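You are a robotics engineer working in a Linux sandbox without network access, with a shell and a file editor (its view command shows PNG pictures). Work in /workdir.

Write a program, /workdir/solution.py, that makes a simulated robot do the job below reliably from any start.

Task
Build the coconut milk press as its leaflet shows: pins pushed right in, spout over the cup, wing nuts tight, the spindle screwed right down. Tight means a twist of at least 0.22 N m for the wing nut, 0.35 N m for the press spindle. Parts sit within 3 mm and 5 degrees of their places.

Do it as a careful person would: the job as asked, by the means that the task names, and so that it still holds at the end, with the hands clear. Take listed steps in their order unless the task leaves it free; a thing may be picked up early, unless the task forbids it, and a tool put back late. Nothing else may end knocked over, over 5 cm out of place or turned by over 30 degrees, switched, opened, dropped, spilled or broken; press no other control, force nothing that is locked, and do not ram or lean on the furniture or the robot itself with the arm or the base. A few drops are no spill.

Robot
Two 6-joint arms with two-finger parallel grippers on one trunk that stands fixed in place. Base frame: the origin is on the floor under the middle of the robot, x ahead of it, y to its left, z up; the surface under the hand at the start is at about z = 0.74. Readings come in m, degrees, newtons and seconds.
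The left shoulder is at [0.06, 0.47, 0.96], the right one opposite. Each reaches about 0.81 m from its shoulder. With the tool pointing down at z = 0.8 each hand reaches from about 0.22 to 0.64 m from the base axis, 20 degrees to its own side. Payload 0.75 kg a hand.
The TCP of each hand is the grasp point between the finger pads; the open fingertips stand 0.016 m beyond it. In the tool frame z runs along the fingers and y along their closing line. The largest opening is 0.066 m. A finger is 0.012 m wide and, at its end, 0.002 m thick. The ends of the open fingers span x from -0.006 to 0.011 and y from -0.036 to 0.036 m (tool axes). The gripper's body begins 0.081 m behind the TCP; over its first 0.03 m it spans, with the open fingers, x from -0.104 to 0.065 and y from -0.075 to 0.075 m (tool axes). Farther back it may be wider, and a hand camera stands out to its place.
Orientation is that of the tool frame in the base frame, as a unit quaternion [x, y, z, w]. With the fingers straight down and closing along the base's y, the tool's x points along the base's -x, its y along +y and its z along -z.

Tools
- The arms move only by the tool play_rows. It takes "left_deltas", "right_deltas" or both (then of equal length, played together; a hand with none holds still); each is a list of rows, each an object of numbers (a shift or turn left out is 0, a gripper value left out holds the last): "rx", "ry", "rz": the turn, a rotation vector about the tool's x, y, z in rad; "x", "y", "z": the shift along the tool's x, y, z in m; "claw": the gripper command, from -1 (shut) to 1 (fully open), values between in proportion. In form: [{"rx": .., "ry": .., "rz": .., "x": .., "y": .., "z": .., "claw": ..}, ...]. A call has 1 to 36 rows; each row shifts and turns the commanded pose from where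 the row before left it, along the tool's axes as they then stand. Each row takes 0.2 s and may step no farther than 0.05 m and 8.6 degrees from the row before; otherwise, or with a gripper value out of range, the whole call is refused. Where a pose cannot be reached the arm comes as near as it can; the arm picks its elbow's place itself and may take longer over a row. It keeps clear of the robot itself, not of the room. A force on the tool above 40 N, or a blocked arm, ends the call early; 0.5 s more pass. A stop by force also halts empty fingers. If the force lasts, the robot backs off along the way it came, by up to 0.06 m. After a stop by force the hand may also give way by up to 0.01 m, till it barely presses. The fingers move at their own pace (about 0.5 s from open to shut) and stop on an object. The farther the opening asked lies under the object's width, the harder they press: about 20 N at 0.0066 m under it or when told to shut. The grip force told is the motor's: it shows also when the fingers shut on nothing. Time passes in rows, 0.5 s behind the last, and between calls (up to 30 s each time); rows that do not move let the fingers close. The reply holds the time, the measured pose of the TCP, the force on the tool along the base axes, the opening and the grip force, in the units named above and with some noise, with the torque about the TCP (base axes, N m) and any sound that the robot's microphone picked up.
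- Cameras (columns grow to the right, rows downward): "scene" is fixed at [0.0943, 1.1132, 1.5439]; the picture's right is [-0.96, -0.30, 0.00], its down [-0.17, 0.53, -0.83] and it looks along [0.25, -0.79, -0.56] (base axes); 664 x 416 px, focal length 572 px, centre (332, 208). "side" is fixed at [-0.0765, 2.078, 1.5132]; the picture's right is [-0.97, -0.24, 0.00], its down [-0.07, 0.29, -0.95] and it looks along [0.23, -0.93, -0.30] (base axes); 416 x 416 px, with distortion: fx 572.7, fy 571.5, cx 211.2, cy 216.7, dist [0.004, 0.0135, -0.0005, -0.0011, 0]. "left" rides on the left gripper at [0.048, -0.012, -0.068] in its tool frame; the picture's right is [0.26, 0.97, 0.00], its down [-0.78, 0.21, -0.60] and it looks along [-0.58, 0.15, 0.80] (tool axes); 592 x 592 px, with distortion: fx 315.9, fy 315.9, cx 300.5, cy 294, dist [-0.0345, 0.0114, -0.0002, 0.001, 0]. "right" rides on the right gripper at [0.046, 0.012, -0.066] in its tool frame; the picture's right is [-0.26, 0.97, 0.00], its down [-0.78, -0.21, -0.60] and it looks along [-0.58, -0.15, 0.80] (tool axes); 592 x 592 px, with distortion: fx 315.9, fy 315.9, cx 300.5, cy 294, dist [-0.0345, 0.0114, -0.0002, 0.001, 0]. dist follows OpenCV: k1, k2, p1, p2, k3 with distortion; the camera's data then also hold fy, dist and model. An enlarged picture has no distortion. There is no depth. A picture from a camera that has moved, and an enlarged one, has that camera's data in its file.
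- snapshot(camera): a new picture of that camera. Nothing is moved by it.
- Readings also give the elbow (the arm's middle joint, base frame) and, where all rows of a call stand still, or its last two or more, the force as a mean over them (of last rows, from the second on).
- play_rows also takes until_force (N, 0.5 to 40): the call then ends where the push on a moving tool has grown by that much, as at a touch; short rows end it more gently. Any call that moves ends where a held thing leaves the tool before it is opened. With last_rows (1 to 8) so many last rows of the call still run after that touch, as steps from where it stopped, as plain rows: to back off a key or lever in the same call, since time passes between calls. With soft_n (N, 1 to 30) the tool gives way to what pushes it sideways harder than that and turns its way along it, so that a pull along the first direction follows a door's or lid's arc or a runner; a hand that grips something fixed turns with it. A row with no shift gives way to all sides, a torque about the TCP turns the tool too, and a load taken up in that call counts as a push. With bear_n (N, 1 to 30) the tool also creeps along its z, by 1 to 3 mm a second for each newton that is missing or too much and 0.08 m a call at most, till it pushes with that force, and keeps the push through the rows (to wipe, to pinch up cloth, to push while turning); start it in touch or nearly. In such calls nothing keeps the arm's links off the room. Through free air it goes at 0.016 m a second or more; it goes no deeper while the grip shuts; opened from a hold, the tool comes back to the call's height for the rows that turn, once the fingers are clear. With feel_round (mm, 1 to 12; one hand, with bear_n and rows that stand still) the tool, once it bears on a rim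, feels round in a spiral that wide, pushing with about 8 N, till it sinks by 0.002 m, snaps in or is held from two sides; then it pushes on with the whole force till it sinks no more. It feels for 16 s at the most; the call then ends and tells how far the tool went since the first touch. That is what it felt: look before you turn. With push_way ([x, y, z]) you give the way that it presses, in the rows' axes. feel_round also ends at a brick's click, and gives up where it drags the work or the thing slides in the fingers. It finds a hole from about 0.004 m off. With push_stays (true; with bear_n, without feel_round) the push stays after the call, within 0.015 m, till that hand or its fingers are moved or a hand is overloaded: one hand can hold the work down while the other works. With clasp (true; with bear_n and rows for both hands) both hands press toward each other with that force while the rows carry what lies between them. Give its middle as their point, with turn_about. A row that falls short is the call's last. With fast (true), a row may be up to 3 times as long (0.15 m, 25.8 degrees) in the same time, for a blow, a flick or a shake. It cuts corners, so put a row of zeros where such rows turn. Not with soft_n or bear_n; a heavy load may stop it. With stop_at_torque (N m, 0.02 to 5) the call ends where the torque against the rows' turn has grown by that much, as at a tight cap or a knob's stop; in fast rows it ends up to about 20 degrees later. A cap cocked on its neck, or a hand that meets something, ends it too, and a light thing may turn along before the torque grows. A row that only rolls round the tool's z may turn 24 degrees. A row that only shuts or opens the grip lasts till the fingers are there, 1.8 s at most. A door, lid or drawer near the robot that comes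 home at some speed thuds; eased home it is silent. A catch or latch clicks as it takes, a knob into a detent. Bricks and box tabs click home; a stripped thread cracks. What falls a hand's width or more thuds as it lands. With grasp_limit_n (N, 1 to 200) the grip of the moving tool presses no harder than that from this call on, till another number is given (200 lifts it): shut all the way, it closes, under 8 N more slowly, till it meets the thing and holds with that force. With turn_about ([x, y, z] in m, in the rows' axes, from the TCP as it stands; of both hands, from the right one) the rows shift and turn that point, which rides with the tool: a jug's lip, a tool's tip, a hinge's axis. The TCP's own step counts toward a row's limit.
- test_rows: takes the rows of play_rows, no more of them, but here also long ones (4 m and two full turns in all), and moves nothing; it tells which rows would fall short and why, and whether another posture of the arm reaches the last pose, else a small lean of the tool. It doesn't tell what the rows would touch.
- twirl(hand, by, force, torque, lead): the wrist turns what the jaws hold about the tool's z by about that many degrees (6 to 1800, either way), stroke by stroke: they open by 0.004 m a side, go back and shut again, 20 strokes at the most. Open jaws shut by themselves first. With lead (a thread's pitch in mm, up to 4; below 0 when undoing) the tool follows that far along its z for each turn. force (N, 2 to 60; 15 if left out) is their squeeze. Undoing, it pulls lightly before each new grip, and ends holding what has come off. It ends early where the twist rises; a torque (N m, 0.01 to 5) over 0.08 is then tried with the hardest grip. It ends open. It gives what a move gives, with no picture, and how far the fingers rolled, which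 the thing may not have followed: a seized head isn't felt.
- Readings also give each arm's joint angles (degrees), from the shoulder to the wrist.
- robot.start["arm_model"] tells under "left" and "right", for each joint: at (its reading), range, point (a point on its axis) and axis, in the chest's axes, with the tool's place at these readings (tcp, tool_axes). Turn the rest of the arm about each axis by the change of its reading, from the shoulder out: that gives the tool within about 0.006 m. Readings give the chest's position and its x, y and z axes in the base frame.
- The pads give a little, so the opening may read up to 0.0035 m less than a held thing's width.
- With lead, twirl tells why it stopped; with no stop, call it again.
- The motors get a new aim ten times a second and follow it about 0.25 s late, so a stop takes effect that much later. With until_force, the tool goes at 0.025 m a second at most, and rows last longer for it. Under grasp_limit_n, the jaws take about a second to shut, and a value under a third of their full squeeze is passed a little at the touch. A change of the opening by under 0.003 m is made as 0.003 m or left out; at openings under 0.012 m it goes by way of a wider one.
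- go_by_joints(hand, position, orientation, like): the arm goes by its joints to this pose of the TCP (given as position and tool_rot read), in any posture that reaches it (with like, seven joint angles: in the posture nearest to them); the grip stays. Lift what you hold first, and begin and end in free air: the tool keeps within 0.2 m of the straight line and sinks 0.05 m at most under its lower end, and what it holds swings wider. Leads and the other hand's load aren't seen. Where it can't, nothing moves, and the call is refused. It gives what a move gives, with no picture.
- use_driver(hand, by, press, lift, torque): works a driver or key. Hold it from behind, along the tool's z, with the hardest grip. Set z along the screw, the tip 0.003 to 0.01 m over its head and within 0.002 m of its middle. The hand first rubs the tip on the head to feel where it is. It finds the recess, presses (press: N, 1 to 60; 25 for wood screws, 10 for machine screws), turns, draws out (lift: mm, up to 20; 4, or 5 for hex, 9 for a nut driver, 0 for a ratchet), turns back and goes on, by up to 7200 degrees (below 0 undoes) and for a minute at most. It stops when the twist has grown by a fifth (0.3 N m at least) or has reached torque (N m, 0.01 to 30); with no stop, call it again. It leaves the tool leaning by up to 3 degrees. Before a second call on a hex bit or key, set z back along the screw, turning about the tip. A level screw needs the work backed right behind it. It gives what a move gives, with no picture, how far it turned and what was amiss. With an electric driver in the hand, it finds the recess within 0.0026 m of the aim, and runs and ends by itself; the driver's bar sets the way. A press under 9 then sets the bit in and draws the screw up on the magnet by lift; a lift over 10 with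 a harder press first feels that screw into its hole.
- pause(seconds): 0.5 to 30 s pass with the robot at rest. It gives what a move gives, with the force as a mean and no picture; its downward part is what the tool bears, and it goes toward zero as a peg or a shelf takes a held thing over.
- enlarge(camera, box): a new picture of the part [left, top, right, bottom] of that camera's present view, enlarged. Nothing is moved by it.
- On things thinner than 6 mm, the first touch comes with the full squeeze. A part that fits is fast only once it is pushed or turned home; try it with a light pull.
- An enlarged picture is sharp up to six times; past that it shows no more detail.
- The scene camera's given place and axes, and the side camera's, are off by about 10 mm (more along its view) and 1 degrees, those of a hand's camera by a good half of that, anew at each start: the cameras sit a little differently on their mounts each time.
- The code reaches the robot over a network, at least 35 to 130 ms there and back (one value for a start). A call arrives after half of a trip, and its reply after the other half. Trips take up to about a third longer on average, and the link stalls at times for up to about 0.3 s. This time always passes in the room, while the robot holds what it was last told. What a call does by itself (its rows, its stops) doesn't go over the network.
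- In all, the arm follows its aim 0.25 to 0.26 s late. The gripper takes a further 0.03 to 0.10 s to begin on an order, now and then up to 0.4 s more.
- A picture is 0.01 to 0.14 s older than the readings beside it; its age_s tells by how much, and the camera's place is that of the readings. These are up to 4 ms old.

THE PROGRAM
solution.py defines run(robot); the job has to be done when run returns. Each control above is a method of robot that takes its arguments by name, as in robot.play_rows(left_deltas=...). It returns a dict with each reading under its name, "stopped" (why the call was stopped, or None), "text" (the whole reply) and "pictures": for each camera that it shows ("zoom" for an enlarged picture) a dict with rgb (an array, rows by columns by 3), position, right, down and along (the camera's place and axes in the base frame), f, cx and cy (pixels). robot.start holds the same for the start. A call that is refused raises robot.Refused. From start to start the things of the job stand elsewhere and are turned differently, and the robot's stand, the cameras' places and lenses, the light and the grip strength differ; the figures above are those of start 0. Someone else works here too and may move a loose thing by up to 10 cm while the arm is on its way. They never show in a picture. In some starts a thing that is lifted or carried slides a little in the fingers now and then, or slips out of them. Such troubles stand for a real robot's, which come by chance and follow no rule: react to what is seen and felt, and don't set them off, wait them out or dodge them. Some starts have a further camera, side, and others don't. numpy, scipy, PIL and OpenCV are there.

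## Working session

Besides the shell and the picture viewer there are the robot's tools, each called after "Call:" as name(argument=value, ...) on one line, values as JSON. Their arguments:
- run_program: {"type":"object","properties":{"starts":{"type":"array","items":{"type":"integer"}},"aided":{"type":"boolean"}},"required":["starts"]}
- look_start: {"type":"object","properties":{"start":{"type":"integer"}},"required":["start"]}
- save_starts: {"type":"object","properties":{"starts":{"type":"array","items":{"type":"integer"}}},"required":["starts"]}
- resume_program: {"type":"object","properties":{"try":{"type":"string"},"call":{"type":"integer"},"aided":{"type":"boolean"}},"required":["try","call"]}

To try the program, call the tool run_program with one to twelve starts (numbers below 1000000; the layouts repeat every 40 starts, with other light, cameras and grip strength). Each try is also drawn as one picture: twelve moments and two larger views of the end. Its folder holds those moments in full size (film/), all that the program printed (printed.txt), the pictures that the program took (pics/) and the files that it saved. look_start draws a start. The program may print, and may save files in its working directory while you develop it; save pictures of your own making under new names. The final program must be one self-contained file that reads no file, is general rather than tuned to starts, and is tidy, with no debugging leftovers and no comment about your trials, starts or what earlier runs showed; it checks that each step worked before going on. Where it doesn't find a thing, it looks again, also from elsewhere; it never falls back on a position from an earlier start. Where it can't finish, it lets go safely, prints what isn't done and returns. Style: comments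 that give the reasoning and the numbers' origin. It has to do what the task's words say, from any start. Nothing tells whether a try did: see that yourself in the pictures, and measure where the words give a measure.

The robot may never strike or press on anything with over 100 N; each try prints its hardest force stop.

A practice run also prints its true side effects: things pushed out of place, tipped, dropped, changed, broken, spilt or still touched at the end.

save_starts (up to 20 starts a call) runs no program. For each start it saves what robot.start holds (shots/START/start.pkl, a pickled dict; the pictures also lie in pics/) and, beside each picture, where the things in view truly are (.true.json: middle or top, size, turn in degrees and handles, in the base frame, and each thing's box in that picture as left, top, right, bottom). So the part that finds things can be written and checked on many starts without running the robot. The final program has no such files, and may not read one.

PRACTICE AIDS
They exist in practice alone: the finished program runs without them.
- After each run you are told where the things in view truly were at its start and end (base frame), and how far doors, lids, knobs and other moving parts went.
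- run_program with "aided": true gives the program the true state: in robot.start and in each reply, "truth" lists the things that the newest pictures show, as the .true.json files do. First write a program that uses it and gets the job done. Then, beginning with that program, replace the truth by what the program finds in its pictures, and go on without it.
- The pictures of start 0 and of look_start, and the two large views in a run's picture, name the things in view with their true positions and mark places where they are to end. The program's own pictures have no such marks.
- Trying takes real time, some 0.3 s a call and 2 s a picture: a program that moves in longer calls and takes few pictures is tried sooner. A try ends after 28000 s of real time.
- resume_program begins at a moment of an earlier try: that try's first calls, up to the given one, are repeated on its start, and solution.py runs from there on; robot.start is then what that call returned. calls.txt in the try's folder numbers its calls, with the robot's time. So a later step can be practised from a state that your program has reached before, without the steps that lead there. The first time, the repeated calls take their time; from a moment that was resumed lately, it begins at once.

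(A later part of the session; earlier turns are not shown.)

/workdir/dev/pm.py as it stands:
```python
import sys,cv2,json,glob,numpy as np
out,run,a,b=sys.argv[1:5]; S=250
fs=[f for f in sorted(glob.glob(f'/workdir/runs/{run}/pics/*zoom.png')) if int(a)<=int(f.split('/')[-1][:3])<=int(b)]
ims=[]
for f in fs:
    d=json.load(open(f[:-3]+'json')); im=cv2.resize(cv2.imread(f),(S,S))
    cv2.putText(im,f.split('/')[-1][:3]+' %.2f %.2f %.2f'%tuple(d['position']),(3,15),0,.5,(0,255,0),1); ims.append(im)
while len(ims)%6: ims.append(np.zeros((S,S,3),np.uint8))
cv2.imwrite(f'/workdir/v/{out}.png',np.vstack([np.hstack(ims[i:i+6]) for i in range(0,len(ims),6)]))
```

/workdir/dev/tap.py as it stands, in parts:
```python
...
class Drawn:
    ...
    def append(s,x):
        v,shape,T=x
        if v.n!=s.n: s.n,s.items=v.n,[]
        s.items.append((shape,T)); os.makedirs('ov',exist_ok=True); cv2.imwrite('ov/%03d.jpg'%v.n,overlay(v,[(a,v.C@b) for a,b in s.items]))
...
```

Call:
run_program(starts=[72,73,74,75])

```text
start 72: the program ran to its end; ended at 1844 s after 1040 calls; force stops 0; side effects: none; picture: runs/047_start72/film.png
truly, at the start (base frame, m): press base middle [0.484, 0.116, 0.768], turned -90.0 degrees; white milk cup middle [0.496, 0.586, 0.759], turned 73.0 degrees; drip pan middle [0.368, 0.487, 0.763], turned 159.0 degrees; press basket middle [0.334, 0.277, 0.777], turned 170.0 degrees; press plunger middle [0.606, 0.368, 0.785], turned 73.0 degrees; press post middle [0.582, -0.066, 0.831], turned -93.0 degrees; locking pin middle [0.313, -0.038, 0.747], turned -43.0 degrees; press post middle [0.579, -0.126, 0.831], turned -93.0 degrees; locking pin middle [0.313, -0.107, 0.749], turned -48.0 degrees; press crosshead middle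 [0.488, -0.146, 0.761], turned -93.0 degrees; wing nut middle [0.29, -0.246, 0.748], turned -85.0 degrees; wing nut middle [0.406, -0.282, 0.748], turned -40.0 degrees; press spindle middle [0.573, -0.268, 0.76], turned -82.0 degrees; press frame board middle [0.478, -0.146, 0.765], turned -93.0 degrees; press basket board middle [0.47, 0.425, 0.744], turned -90.0 degrees; press leaflet middle [0.788, 0.104, 0.873], turned -89.0 degrees
truly, at the end (base frame, m): press base middle [0.372, 0.093, 0.768], turned -86.0 degrees; white milk cup middle [0.31, 0.089, 0.771], turned -87.0 degrees; drip pan middle [0.39, 0.095, 0.803], turned -87.0 degrees; press basket middle [0.403, 0.097, 0.832], turned -52.0 degrees; press plunger middle [0.404, 0.096, 0.837], turned 49.0 degrees; press post middle [0.409, 0.016, 0.835], turned -88.0 degrees; locking pin middle [0.397, 0.015, 0.768], turned -88.0 degrees; press post middle [0.399, 0.175, 0.835], turned -88.0 degrees; locking pin middle [0.387, 0.175, 0.768], turned -88.0 degrees; press crosshead middle [0.404, 0.095, 0.903], turned -86.0 degrees; wing nut middle [0.409, 0.016, 0.917], turned -159.0 degrees; wing nut middle [0.399, 0.175, 0.917], turned 139.0 degrees; press spindle middle [0.404, 0.095, 0.919], turned 121.0 degrees; press basket board middle [0.47, 0.425, 0.744], turned -90.0 degrees
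Trouble: the pin doesn't sit right.
Trouble: the pin doesn't sit right.
Trouble: the left arm stopped: stopped in row 5 (left hand): the held thing left the tool; the commanded pose is now the measured one.
Trouble: the left arm stopped: stopped in row 7 (left hand): the held thing left the tool; the commanded pose is now the measured one.
The press is built.

start 73: the program ran to its end; ended at 1731 s after 970 calls; force stops 2, the hardest at 41 N; side effects: none; picture: runs/047_start73/film.png
truly, at the start (base frame, m): press base middle [0.475, 0.073, 0.768], turned -83.0 degrees; white milk cup middle [0.309, 0.506, 0.765], turned -167.0 degrees; drip pan middle [0.444, 0.432, 0.763], turned -37.0 degrees; press basket middle [0.611, 0.481, 0.778], turned -94.0 degrees; press plunger middle [0.601, 0.347, 0.785], turned -154.0 degrees; press post middle [0.563, -0.131, 0.831], turned -92.0 degrees; locking pin middle [0.367, -0.1, 0.755], turned -47.0 degrees; press post middle [0.56, -0.191, 0.831], turned -92.0 degrees; locking pin middle [0.391, -0.221, 0.755], turned -49.0 degrees; press crosshead middle [0.469, -0.212, 0.761], turned -92.0 degrees; wing nut middle [0.319, -0.348, 0.751], turned 174.0 degrees; wing nut middle [0.431, -0.389, 0.748], turned 133.0 degrees; press spindle middle [0.557, -0.242, 0.76], turned 66.0 degrees; press frame board middle [0.459, -0.212, 0.765], turned -92.0 degrees; press basket board middle [0.457, 0.381, 0.744], turned -95.0 degrees
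truly, at the end (base frame, m): press base middle [0.355, 0.03, 0.768], turned -94.0 degrees; white milk cup middle [0.294, 0.033, 0.771], turned -170.0 degrees; drip pan middle [0.375, 0.028, 0.803], turned -92.0 degrees; press basket middle [0.389, 0.027, 0.832], turned -174.0 degrees; press plunger middle [0.39, 0.027, 0.837], turned 157.0 degrees; press post middle [0.382, -0.052, 0.835], turned -95.0 degrees; locking pin middle [0.381, 0.108, 0.768], turned -96.0 degrees; press post middle [0.392, 0.108, 0.835], turned -95.0 degrees; locking pin middle [0.371, -0.051, 0.768], turned -94.0 degrees; press crosshead middle [0.387, 0.028, 0.903], turned 86.0 degrees; wing nut middle [0.392, 0.108, 0.917], turned -22.0 degrees; wing nut middle [0.382, -0.052, 0.917], turned -156.0 degrees; press spindle middle [0.387, 0.028, 0.919], turned 87.0 degrees; press basket board middle [0.457, 0.381, 0.744], turned -95.0 degrees
Trouble: the fingers don't get round the base.
Trouble: the post isn't where it was seen.
Trouble: the post isn't where it was seen.
The press is built.

start 74: the program ran to its end; ended at 1708 s after 915 calls; force stops 0; side effects: none; picture: runs/047_start74/film.png
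truly, at the start (base frame, m): press base middle [0.508, 0.022, 0.768], turned -92.0 degrees; white milk cup middle [0.281, 0.42, 0.765], turned -24.0 degrees; drip pan middle [0.368, 0.299, 0.763], turned 87.0 degrees; press basket middle [0.587, 0.323, 0.78], turned -121.0 degrees; press plunger middle [0.568, 0.202, 0.783], turned 175.0 degrees; press post middle [0.56, -0.173, 0.831], turned -84.0 degrees; locking pin middle [0.384, -0.163, 0.755], turned 66.0 degrees; press post middle [0.567, -0.232, 0.831], turned -84.0 degrees; locking pin middle [0.41, -0.235, 0.755], turned -123.0 degrees; press crosshead middle [0.48, -0.267, 0.761], turned -84.0 degrees; wing nut middle [0.319, -0.328, 0.754], turned -24.0 degrees; wing nut middle [0.443, -0.405, 0.749], turned 140.0 degrees; press spindle middle [0.649, -0.333, 0.752], turned -8.0 degrees; press frame board middle [0.47, -0.268, 0.765], turned -84.0 degrees; press basket board middle [0.444, 0.336, 0.744], turned -89.0 degrees
truly, at the end (base frame, m): press base middle [0.369, 0.027, 0.768], turned -84.0 degrees; white milk cup middle [0.306, 0.02, 0.771], turned -3.0 degrees; drip pan middle [0.387, 0.029, 0.803], turned -84.0 degrees; press basket middle [0.399, 0.031, 0.832], turned -165.0 degrees; press plunger middle [0.399, 0.03, 0.837], turned -163.0 degrees; press post middle [0.409, -0.049, 0.835], turned -85.0 degrees; locking pin middle [0.397, -0.051, 0.768], turned -85.0 degrees; press post middle [0.394, 0.11, 0.835], turned -85.0 degrees; locking pin middle [0.381, 0.109, 0.768], turned -85.0 degrees; press crosshead middle [0.403, 0.031, 0.903], turned 96.0 degrees; wing nut middle [0.411, -0.049, 0.918], turned -160.0 degrees; wing nut middle [0.395, 0.111, 0.918], turned 173.0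 degrees; press spindle middle [0.403, 0.031, 0.919], turned 66.0 degrees; press basket board middle [0.444, 0.336, 0.744], turned -89.0 degrees; press frame board middle [0.469, -0.269, 0.765], turned -84.0 degrees
Trouble: the pin doesn't sit right.
Trouble: the wing nut isn't where it was seen.
The press is built.

start 75: the program ran to its end; ended at 1378 s after 761 calls; force stops 0; side effects: none; picture: runs/047_start75/film.png
truly, at the start (base frame, m): press base middle [0.408, -0.005, 0.768], turned -92.0 degrees; white milk cup middle [0.356, 0.347, 0.767], turned -3.0 degrees; drip pan middle [0.33, 0.211, 0.763], turned -146.0 degrees; press basket middle [0.591, 0.366, 0.778], turned 63.0 degrees; press plunger middle [0.568, 0.176, 0.785], turned 124.0 degrees; press post middle [0.542, -0.211, 0.831], turned -93.0 degrees; locking pin middle [0.286, -0.215, 0.75], turned -61.0 degrees; press post middle [0.539, -0.271, 0.831], turned -93.0 degrees; locking pin middle [0.368, -0.277, 0.755], turned -82.0 degrees; press crosshead middle [0.448, -0.292, 0.761], turned -93.0 degrees; wing nut middle [0.338, -0.373, 0.756], turned 14.0 degrees; wing nut middle [0.39, -0.478, 0.748], turned -120.0 degrees; press spindle middle [0.616, -0.341, 0.752], turned -165.0 degrees; press frame board middle [0.438, -0.291, 0.765], turned -93.0 degrees; press basket board middle [0.42, 0.275, 0.744], turned -90.0 degrees
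truly, at the end (base frame, m): press base middle [0.362, 0.029, 0.768], turned -85.0 degrees; white milk cup middle [0.301, 0.023, 0.771], turned 153.0 degrees; drip pan middle [0.381, 0.03, 0.803], turned -85.0 degrees; press basket middle [0.394, 0.031, 0.832], turned 5.0 degrees; press plunger middle [0.394, 0.032, 0.837], turned 113.0 degrees; press post middle [0.401, -0.048, 0.835], turned -85.0 degrees; locking pin middle [0.39, -0.049, 0.768], turned -84.0 degrees; press post middle [0.387, 0.112, 0.835], turned -87.0 degrees; locking pin middle [0.376, 0.111, 0.768], turned -86.0 degrees; press crosshead middle [0.394, 0.031, 0.903], turned 95.0 degrees; wing nut middle [0.387, 0.112, 0.917], turned 168.0 degrees; wing nut middle [0.4, -0.013, 0.914], turned -146.0 degrees; press spindle middle [0.616, -0.341, 0.752], turned -165.0 degrees; press frame board middle [0.438, -0.291, 0.765], turned -93.0 degrees; press basket board middle [0.42, 0.275, 0.744], turned -90.0 degrees
Trouble: the pin doesn't sit right.
Trouble: the wing nut isn't where it was seen.
Giving up: no loose wing nut is to be seen.
Not done: right nut, spindle.
```

```bash
cd /workdir; cmp solution.py runs/047_start75/solution.py && echo same; ls runs/047_start75/pics | grep zoom.png | tr -d 'a-z_.' | tail -60 | tr '\n' ' '
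```

```text
same
635 639 643 648 652 656 660 664 669 673 677 686 688 690 693 700 704 706 708 730 736 738 741 743 745 747 749 751 753 755 757 759 761 763 766 768 770 772 774 776 778 780 782 784 786 788 790 792 794 796 798 801 803 805 807 809 811 813 815 817 
```

View /workdir/runs/047_start75/film.png

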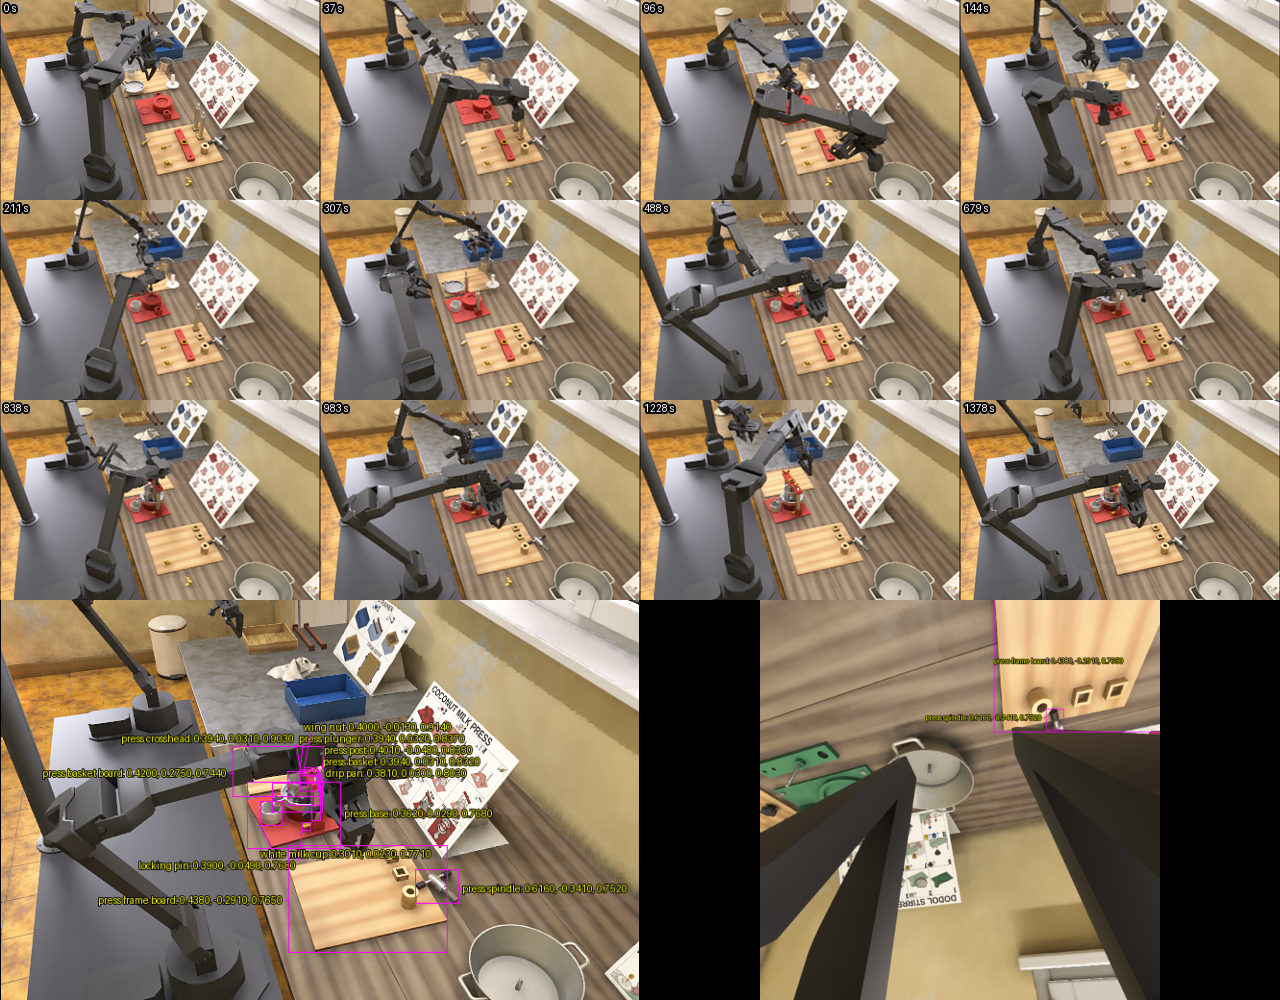

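```bash
cd /workdir; python dev/pm.py s6 047_start75 686 751; cat src/85_screw.py | cut -c1-170; python - <<'E'
import glob
fs=sorted(glob.glob('/workdir/runs/047_start74/pics/*zoom.png'),key=lambda f:int(f.split('/')[-1].split('_')[0])); print([f.split('/')[-1].split('_')[0] for f in fs[-70:]])
E
```

```text
# ---------------------------------------------------------------- running threads down

class Thread:
    """A threaded part, in mm: its pitch, the height of its wings and the axis square to them, the
    opening that clears its hub, and how far past the wings' middle the fingertips go. torque is the
    least that counts as tight (N m)."""

    def __init__(self, pitch, wings, across, opening, past, torque):
        self.pitch, self.wings, self.opening, self.past = (v * MM for v in (pitch, wings, opening, past))
        self.across, self.torque = across, torque


THREADS = {NUT: Thread(1.25, 17, Y, 27, 8, 0.22), SPINDLE: Thread(2, 77, X, 40, 12, 0.35)}


class Fork:
    """Turns a wing nut or the spindle with the half-open fingers standing between its wings: the
    wrist rolls on, lifts clear, rolls back and comes down half a turn behind. Nothing is gripped,
    so the tool may lean, and a few mm off the middle do no harm."""

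    END = 120 * DEG   # of a stroke; farther round, the case on the gripper's back nears the forearm
    FREE = 51 * DEG   # from midway between the wings till a finger meets one

    def __init__(self, hands, thing, seat):
        self.hands, self.rig, self.thing, self.seat = hands, hands.rig, thing, seat
        self.thread = THREADS[thing.kind]
        self.friction = [0.12]  # twists read at the wrist while the thread runs free
        self.arm = self.lean = None

    def posture(self, raised):
        """Readings with the fingers midway between the wings, or raised clear above them."""
        arm, thread = self.arm, self.thread
        centre = carry(self.thing.T, thread.wings * Z) + raised * (thread.past + 0.014 + thread.opening / 2 * np.sin(self.lean)) * Z
        out = unit((centre - arm.shoulder) * [1, 1, 0])
        q = arm.posture(frame(out * np.sin(self.lean) - Z * np.cos(self.lean), cross(Z, out), centre) @ shift(z=thread.past - TIP * MM))
        q[5] = 0
        q[5] = wrap(heading(arm.chain(q).T[:3, 1]) - heading(self.thing.T[:3, :3] @ thread.across) + 35 * DEG, np.pi) - 35 * DEG
        return q

    def come(self):
        """Choose the arm and the least lean that leave room to reach, and go there."""
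        options = []
        for self.arm, self.lean in itertools.product(self.rig.arms, np.arange(0, 31, 2.5) * DEG):
            sweep = np.array([[*self.posture(raised)[:5], roll] for raised in (1, 0) for roll in np.linspace(-self.END, self.END, 9)])
            options.append((strain(sweep).max() + (self.lean / (14 * DEG)) ** 2, self.arm, self.lean, sweep))
        cost, self.arm, self.lean, sweep = min(options, key=lambda o: o[0])
        print('   fork', self.arm.name, 'lean %.0f cost %.2f' % (self.lean / DEG, cost))
        if not np.isfinite(cost):
            raise Trouble(f"no hand reaches over the {self.thing.name}")
        self.rig.make_room(self.arm, sweep)
        self.arm.grip(self.thread.opening)
        self.rig.travel(self.arm, self.posture(1))

    def look(self):
        """See how the part stands under the raised hand. It may have turned more or less than the hand."""
        thing, eyes = self.thing, self.hands.eyes
        view = eyes.look(self.arm, thing.middle, thing.shape.size + 0.015)
        doubt = spread(2.5, (0.7, 0.7, 10))
        fit = locate(view, thing.shape, [Fit(thing.T, doubt)], eyes.blinds(thing), tries=60)
        if fit.merit < SURE * thing.kind.clarity:
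            priors = [Fit(thing.T @ turn(Z, a), spread(3.5, (1, 1, 10))) for a in np.arange(0, 180, 20) * DEG]
            fit = max(fit, locate(view, thing.shape, priors, eyes.blinds(thing)), key=lambda fit: fit.merit)
        eyes.drawn.append((view, thing.shape, inv(view.C) @ fit.T))
        print('   v%d fork %.2f z %.1f' % (view.n, fit.merit / thing.kind.clarity, fit.T[2, 3] / MM), change(thing.T, fit.T) / np.repeat([MM, DEG], 3))
        if fit.merit < (LIKELY - 0.05) * thing.kind.clarity:
            raise Lost(thing)
        thing.T = around(fit.T, carry(fit.T, self.thread.wings * Z), cross(fit.T[:3, 2], Z))

    def twist(self):
        return -self.arm.moment @ self.arm.T[:3, 2]

    def tighten(self):
        """Creep on to twice the torque that counts as tight, for the wrist's reading is good only to
        0.1 N m. The seats give: each degree adds about 0.025 N m."""
        arm, goal, step = self.arm, 2 * self.thread.torque + np.median(self.friction), 3 * DEG
        while arm.aim[5] < self.END + 35 * DEG:
            arm.play(arm.roll(arm.aim[5] + step) + [{}])
            print('      roll %.0f twist %.2f' % (arm.q[5] / DEG, self.twist()))
            if self.twist() > goal:
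                return True
            step = np.clip((goal - self.twist()) / 0.03, 2, 8) * DEG
        return False

    def stroke(self):
        """Turn the part by up to half a turn. Tells whether it has come tight."""
        arm, thing, low, tight = self.arm, self.thing, self.posture(0), False
        arm.play(arm.roll(low[5]) + arm.rows(arm.lead(arm.paced(np.linspace([*arm.q[:5], low[5]], low, 8), 0.01))))
        arm.settle(arm.chain(low).T, within=3.5 * MM, tries=3)
        miss = change(arm.T, arm.chain(low).T)[:3]
        if miss[2] > -7 * MM:  # else a finger stands on a wing
            try:
                # At this pace the stop comes some 15 degrees late, about where the part is tight.
                arm.play(arm.roll(self.END, 12 * DEG), stop_at_torque=0.12)
                self.friction.append(self.twist())
            except Trouble as trouble:
                tight = "torque" in str(trouble) and self.tighten()
            ahead = heading(thing.T[:3, :3] @ self.thread.across) - heading(arm.T[:3, 1]) - self.FREE
            thing.T = moved(thing.T, -self.thread.pitch * (ahead % np.pi) / (2 * np.pi) * Z) @ turn(Z, -ahead)
        print('      stroke', miss / MM, 'twist %.2f' % self.friction[-1])
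        back = arm.q[5] - 15 * DEG
        for _ in range(3):
            with contextlib.suppress(Trouble):  # as the wings leave the fingers, the robot may take that for a slip
                rising = np.linspace([*arm.q[:5], back], [*self.posture(1)[:5], back], 8)
                arm.play(arm.roll(back) + arm.rows(arm.lead(arm.paced(rising, 0.015))))
                break
        if arm.adrift:
            arm.take_aim()
        return tight

    def drive(self):
        """Run the part down and tighten it. False if it doesn't come tight in the turns that takes,
        or if four turns haven't drawn it down at all."""
        self.come()
        heights = []
        for _ in range(int(2 * self.seat.travel / self.thread.pitch) + 8):
            self.look()
            heights.append(self.thing.T[2, 3])
            if len(heights) > 8 and heights[-1] > heights[-9] - MM:
                break
            if self.stroke():
                self.look()
                return True
        return False
['631', '633', '644', '647', '655', '658', '660', '662', '678', '682', '686', '690', '694', '699', '703', '707', '711', '715', '720', '724', '728', '735', '737', '739', '742', '744', '748', '756', '758', '768', '771', '778', '781', '783', '785', '800', '804', '809', '813', '818', '822', '826', '830', '834', '838', '843', '847', '858', '860', '862', '865', '874', '877', '880', '882', '906', '911', '916', '920', '926', '932', '937', '942', '947', '952', '957', '962', '973', '975', '977']
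```

View /workdir/v/s6.png

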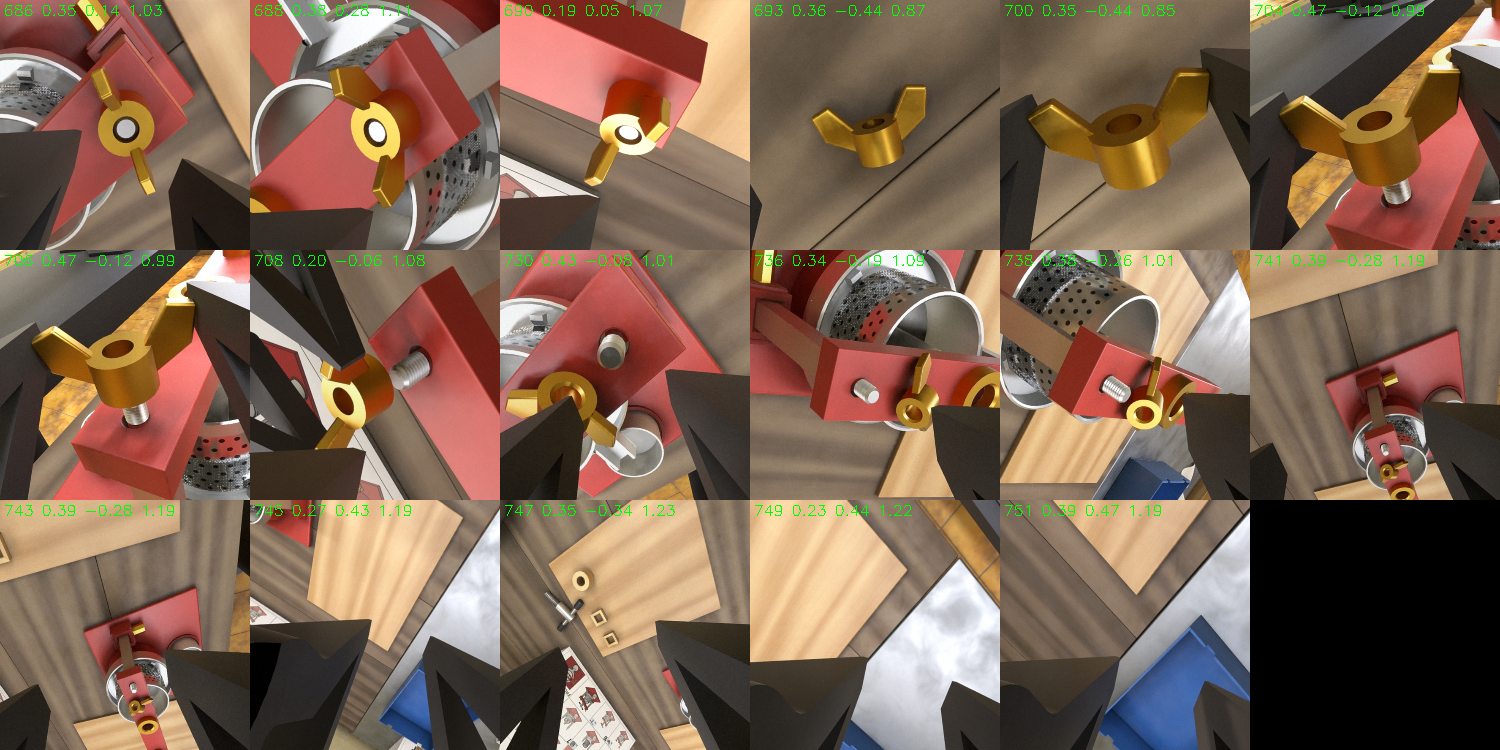

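```bash
cd /workdir; python - <<'E'
import cv2,glob,numpy as np
S=300; ims=[]
for n in (735,737,739,858,860,862,973,975,977,487):
    f=glob.glob('runs/047_start74/pics/%03d_zoom.png'%n)
    if f:
        im=cv2.resize(cv2.imread(f[0]),(S,S)); cv2.putText(im,str(n),(3,15),0,.5,(0,255,0),1); ims.append(im)
while len(ims)%5: ims.append(np.zeros((S,S,3),np.uint8))
cv2.imwrite('v/s7.png',np.vstack([np.hstack(ims[i:i+5]) for i in range(0,len(ims),5)]))
E
python dev/pm.py s8 047_start74 330 520; ls runs/047_start74; cmp solution.py /tmp/solution_047.py && echo tested-file; grep -n -i "open(\|pickle\|debug\|start [0-9]\|trial\|truth" solution.py | head
```

```text
calls.txt
film
film.png
pics
printed.txt
solution.py
tested-file
```

View /workdir/v/s7.png

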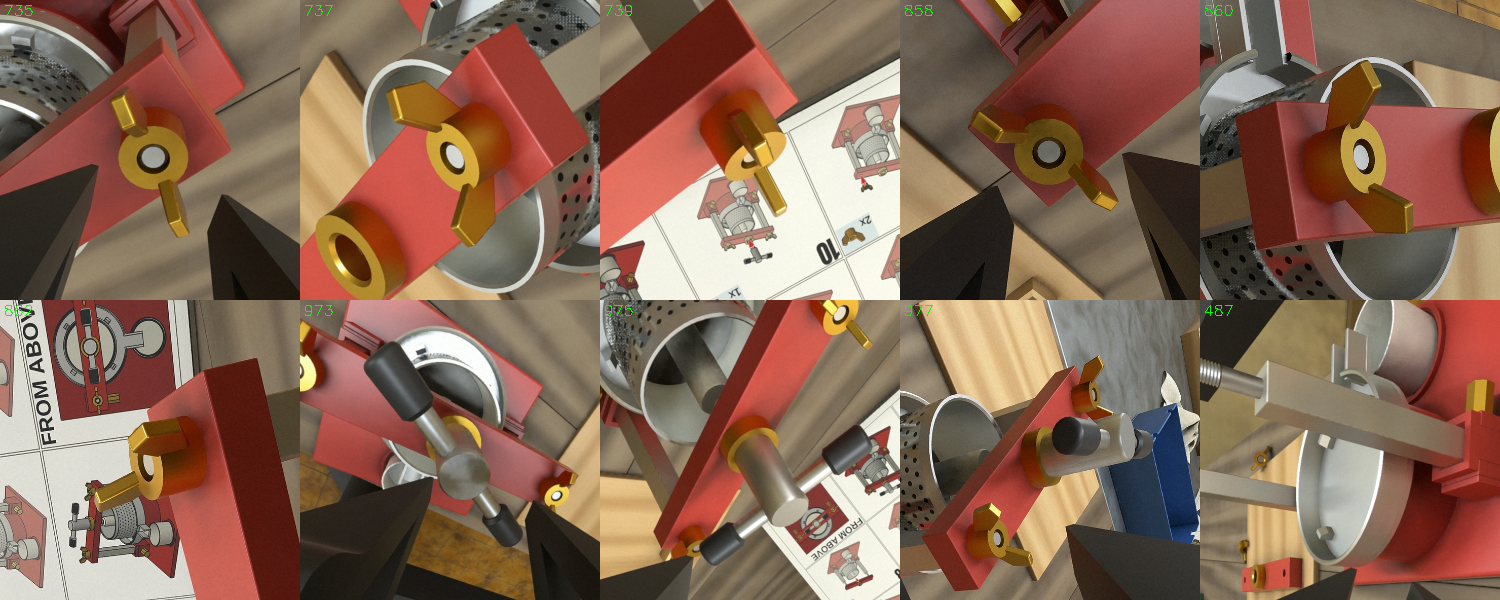

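View /workdir/v/s8.png

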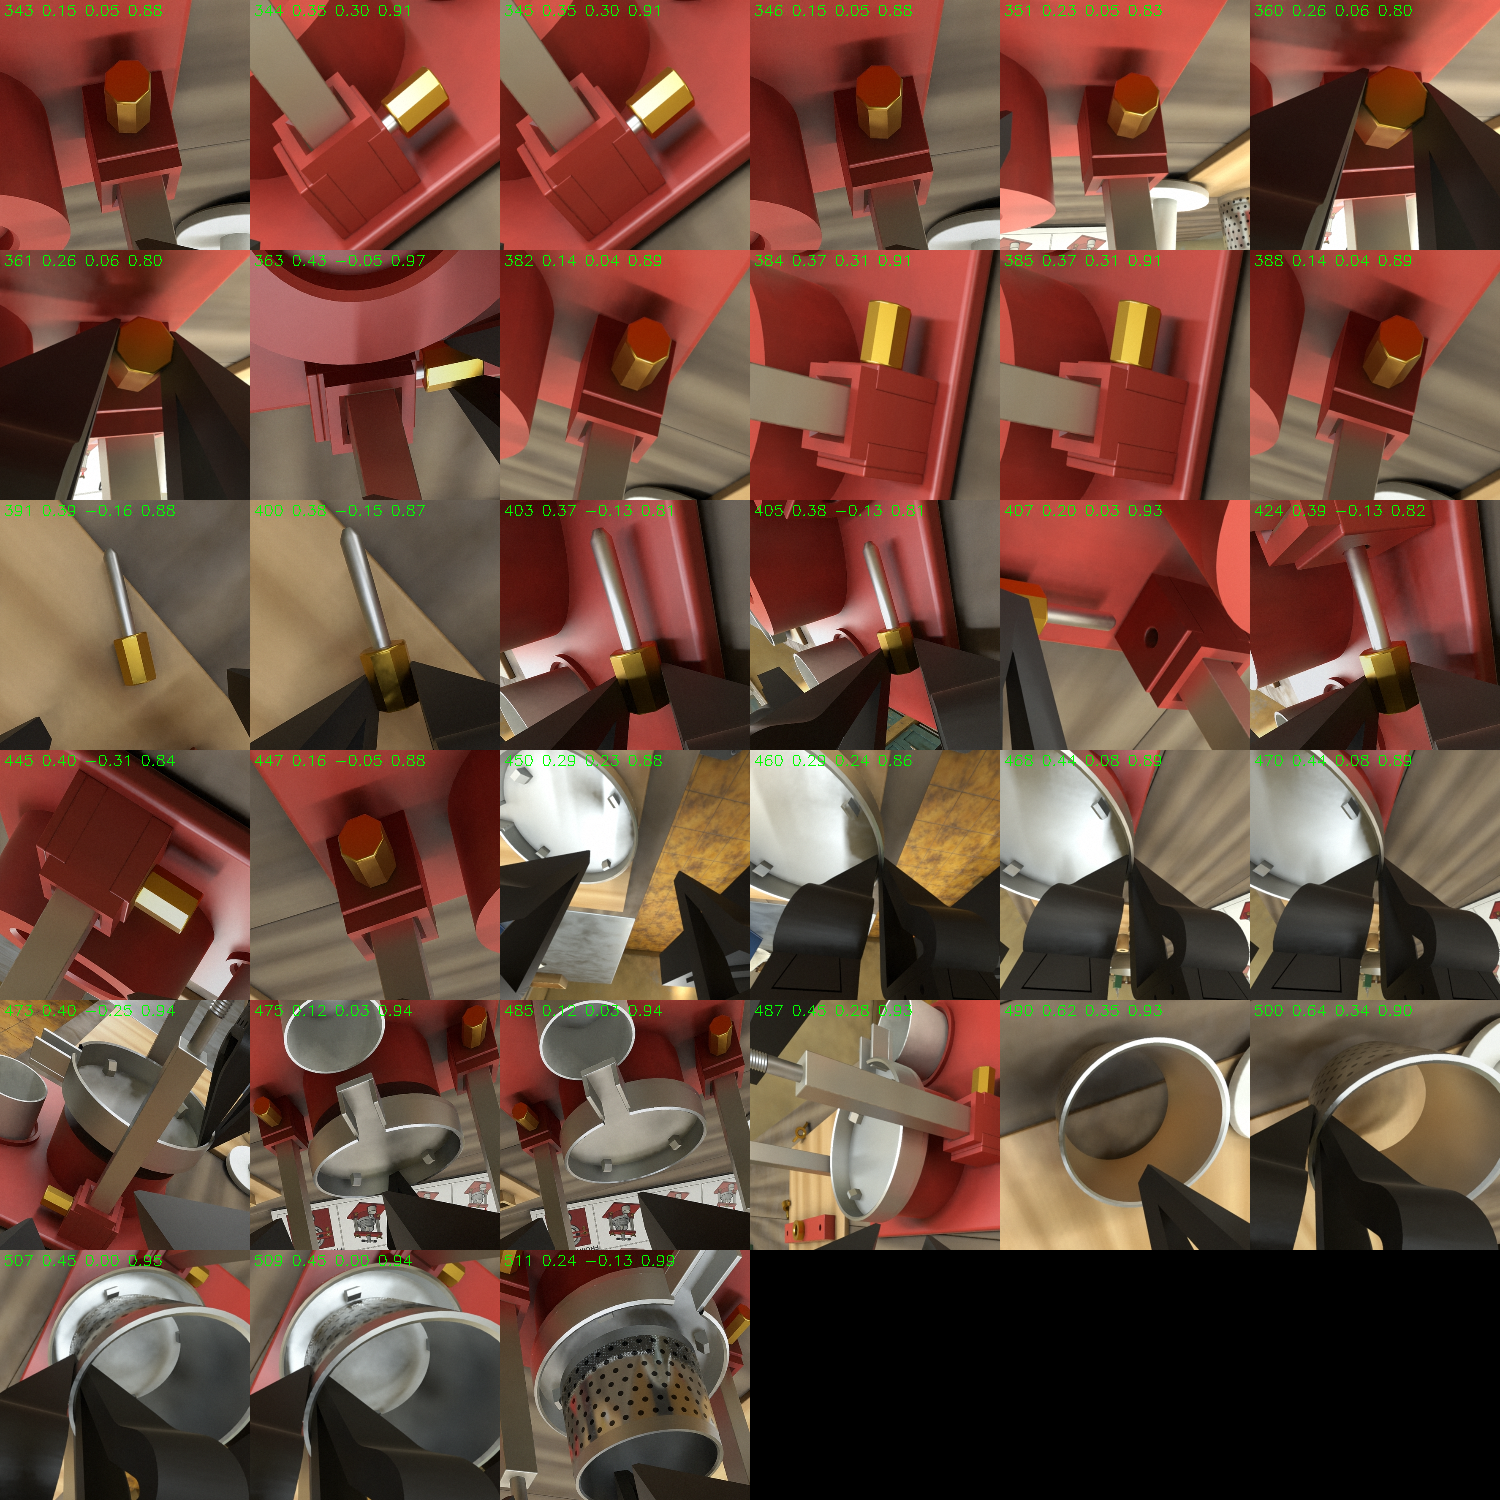

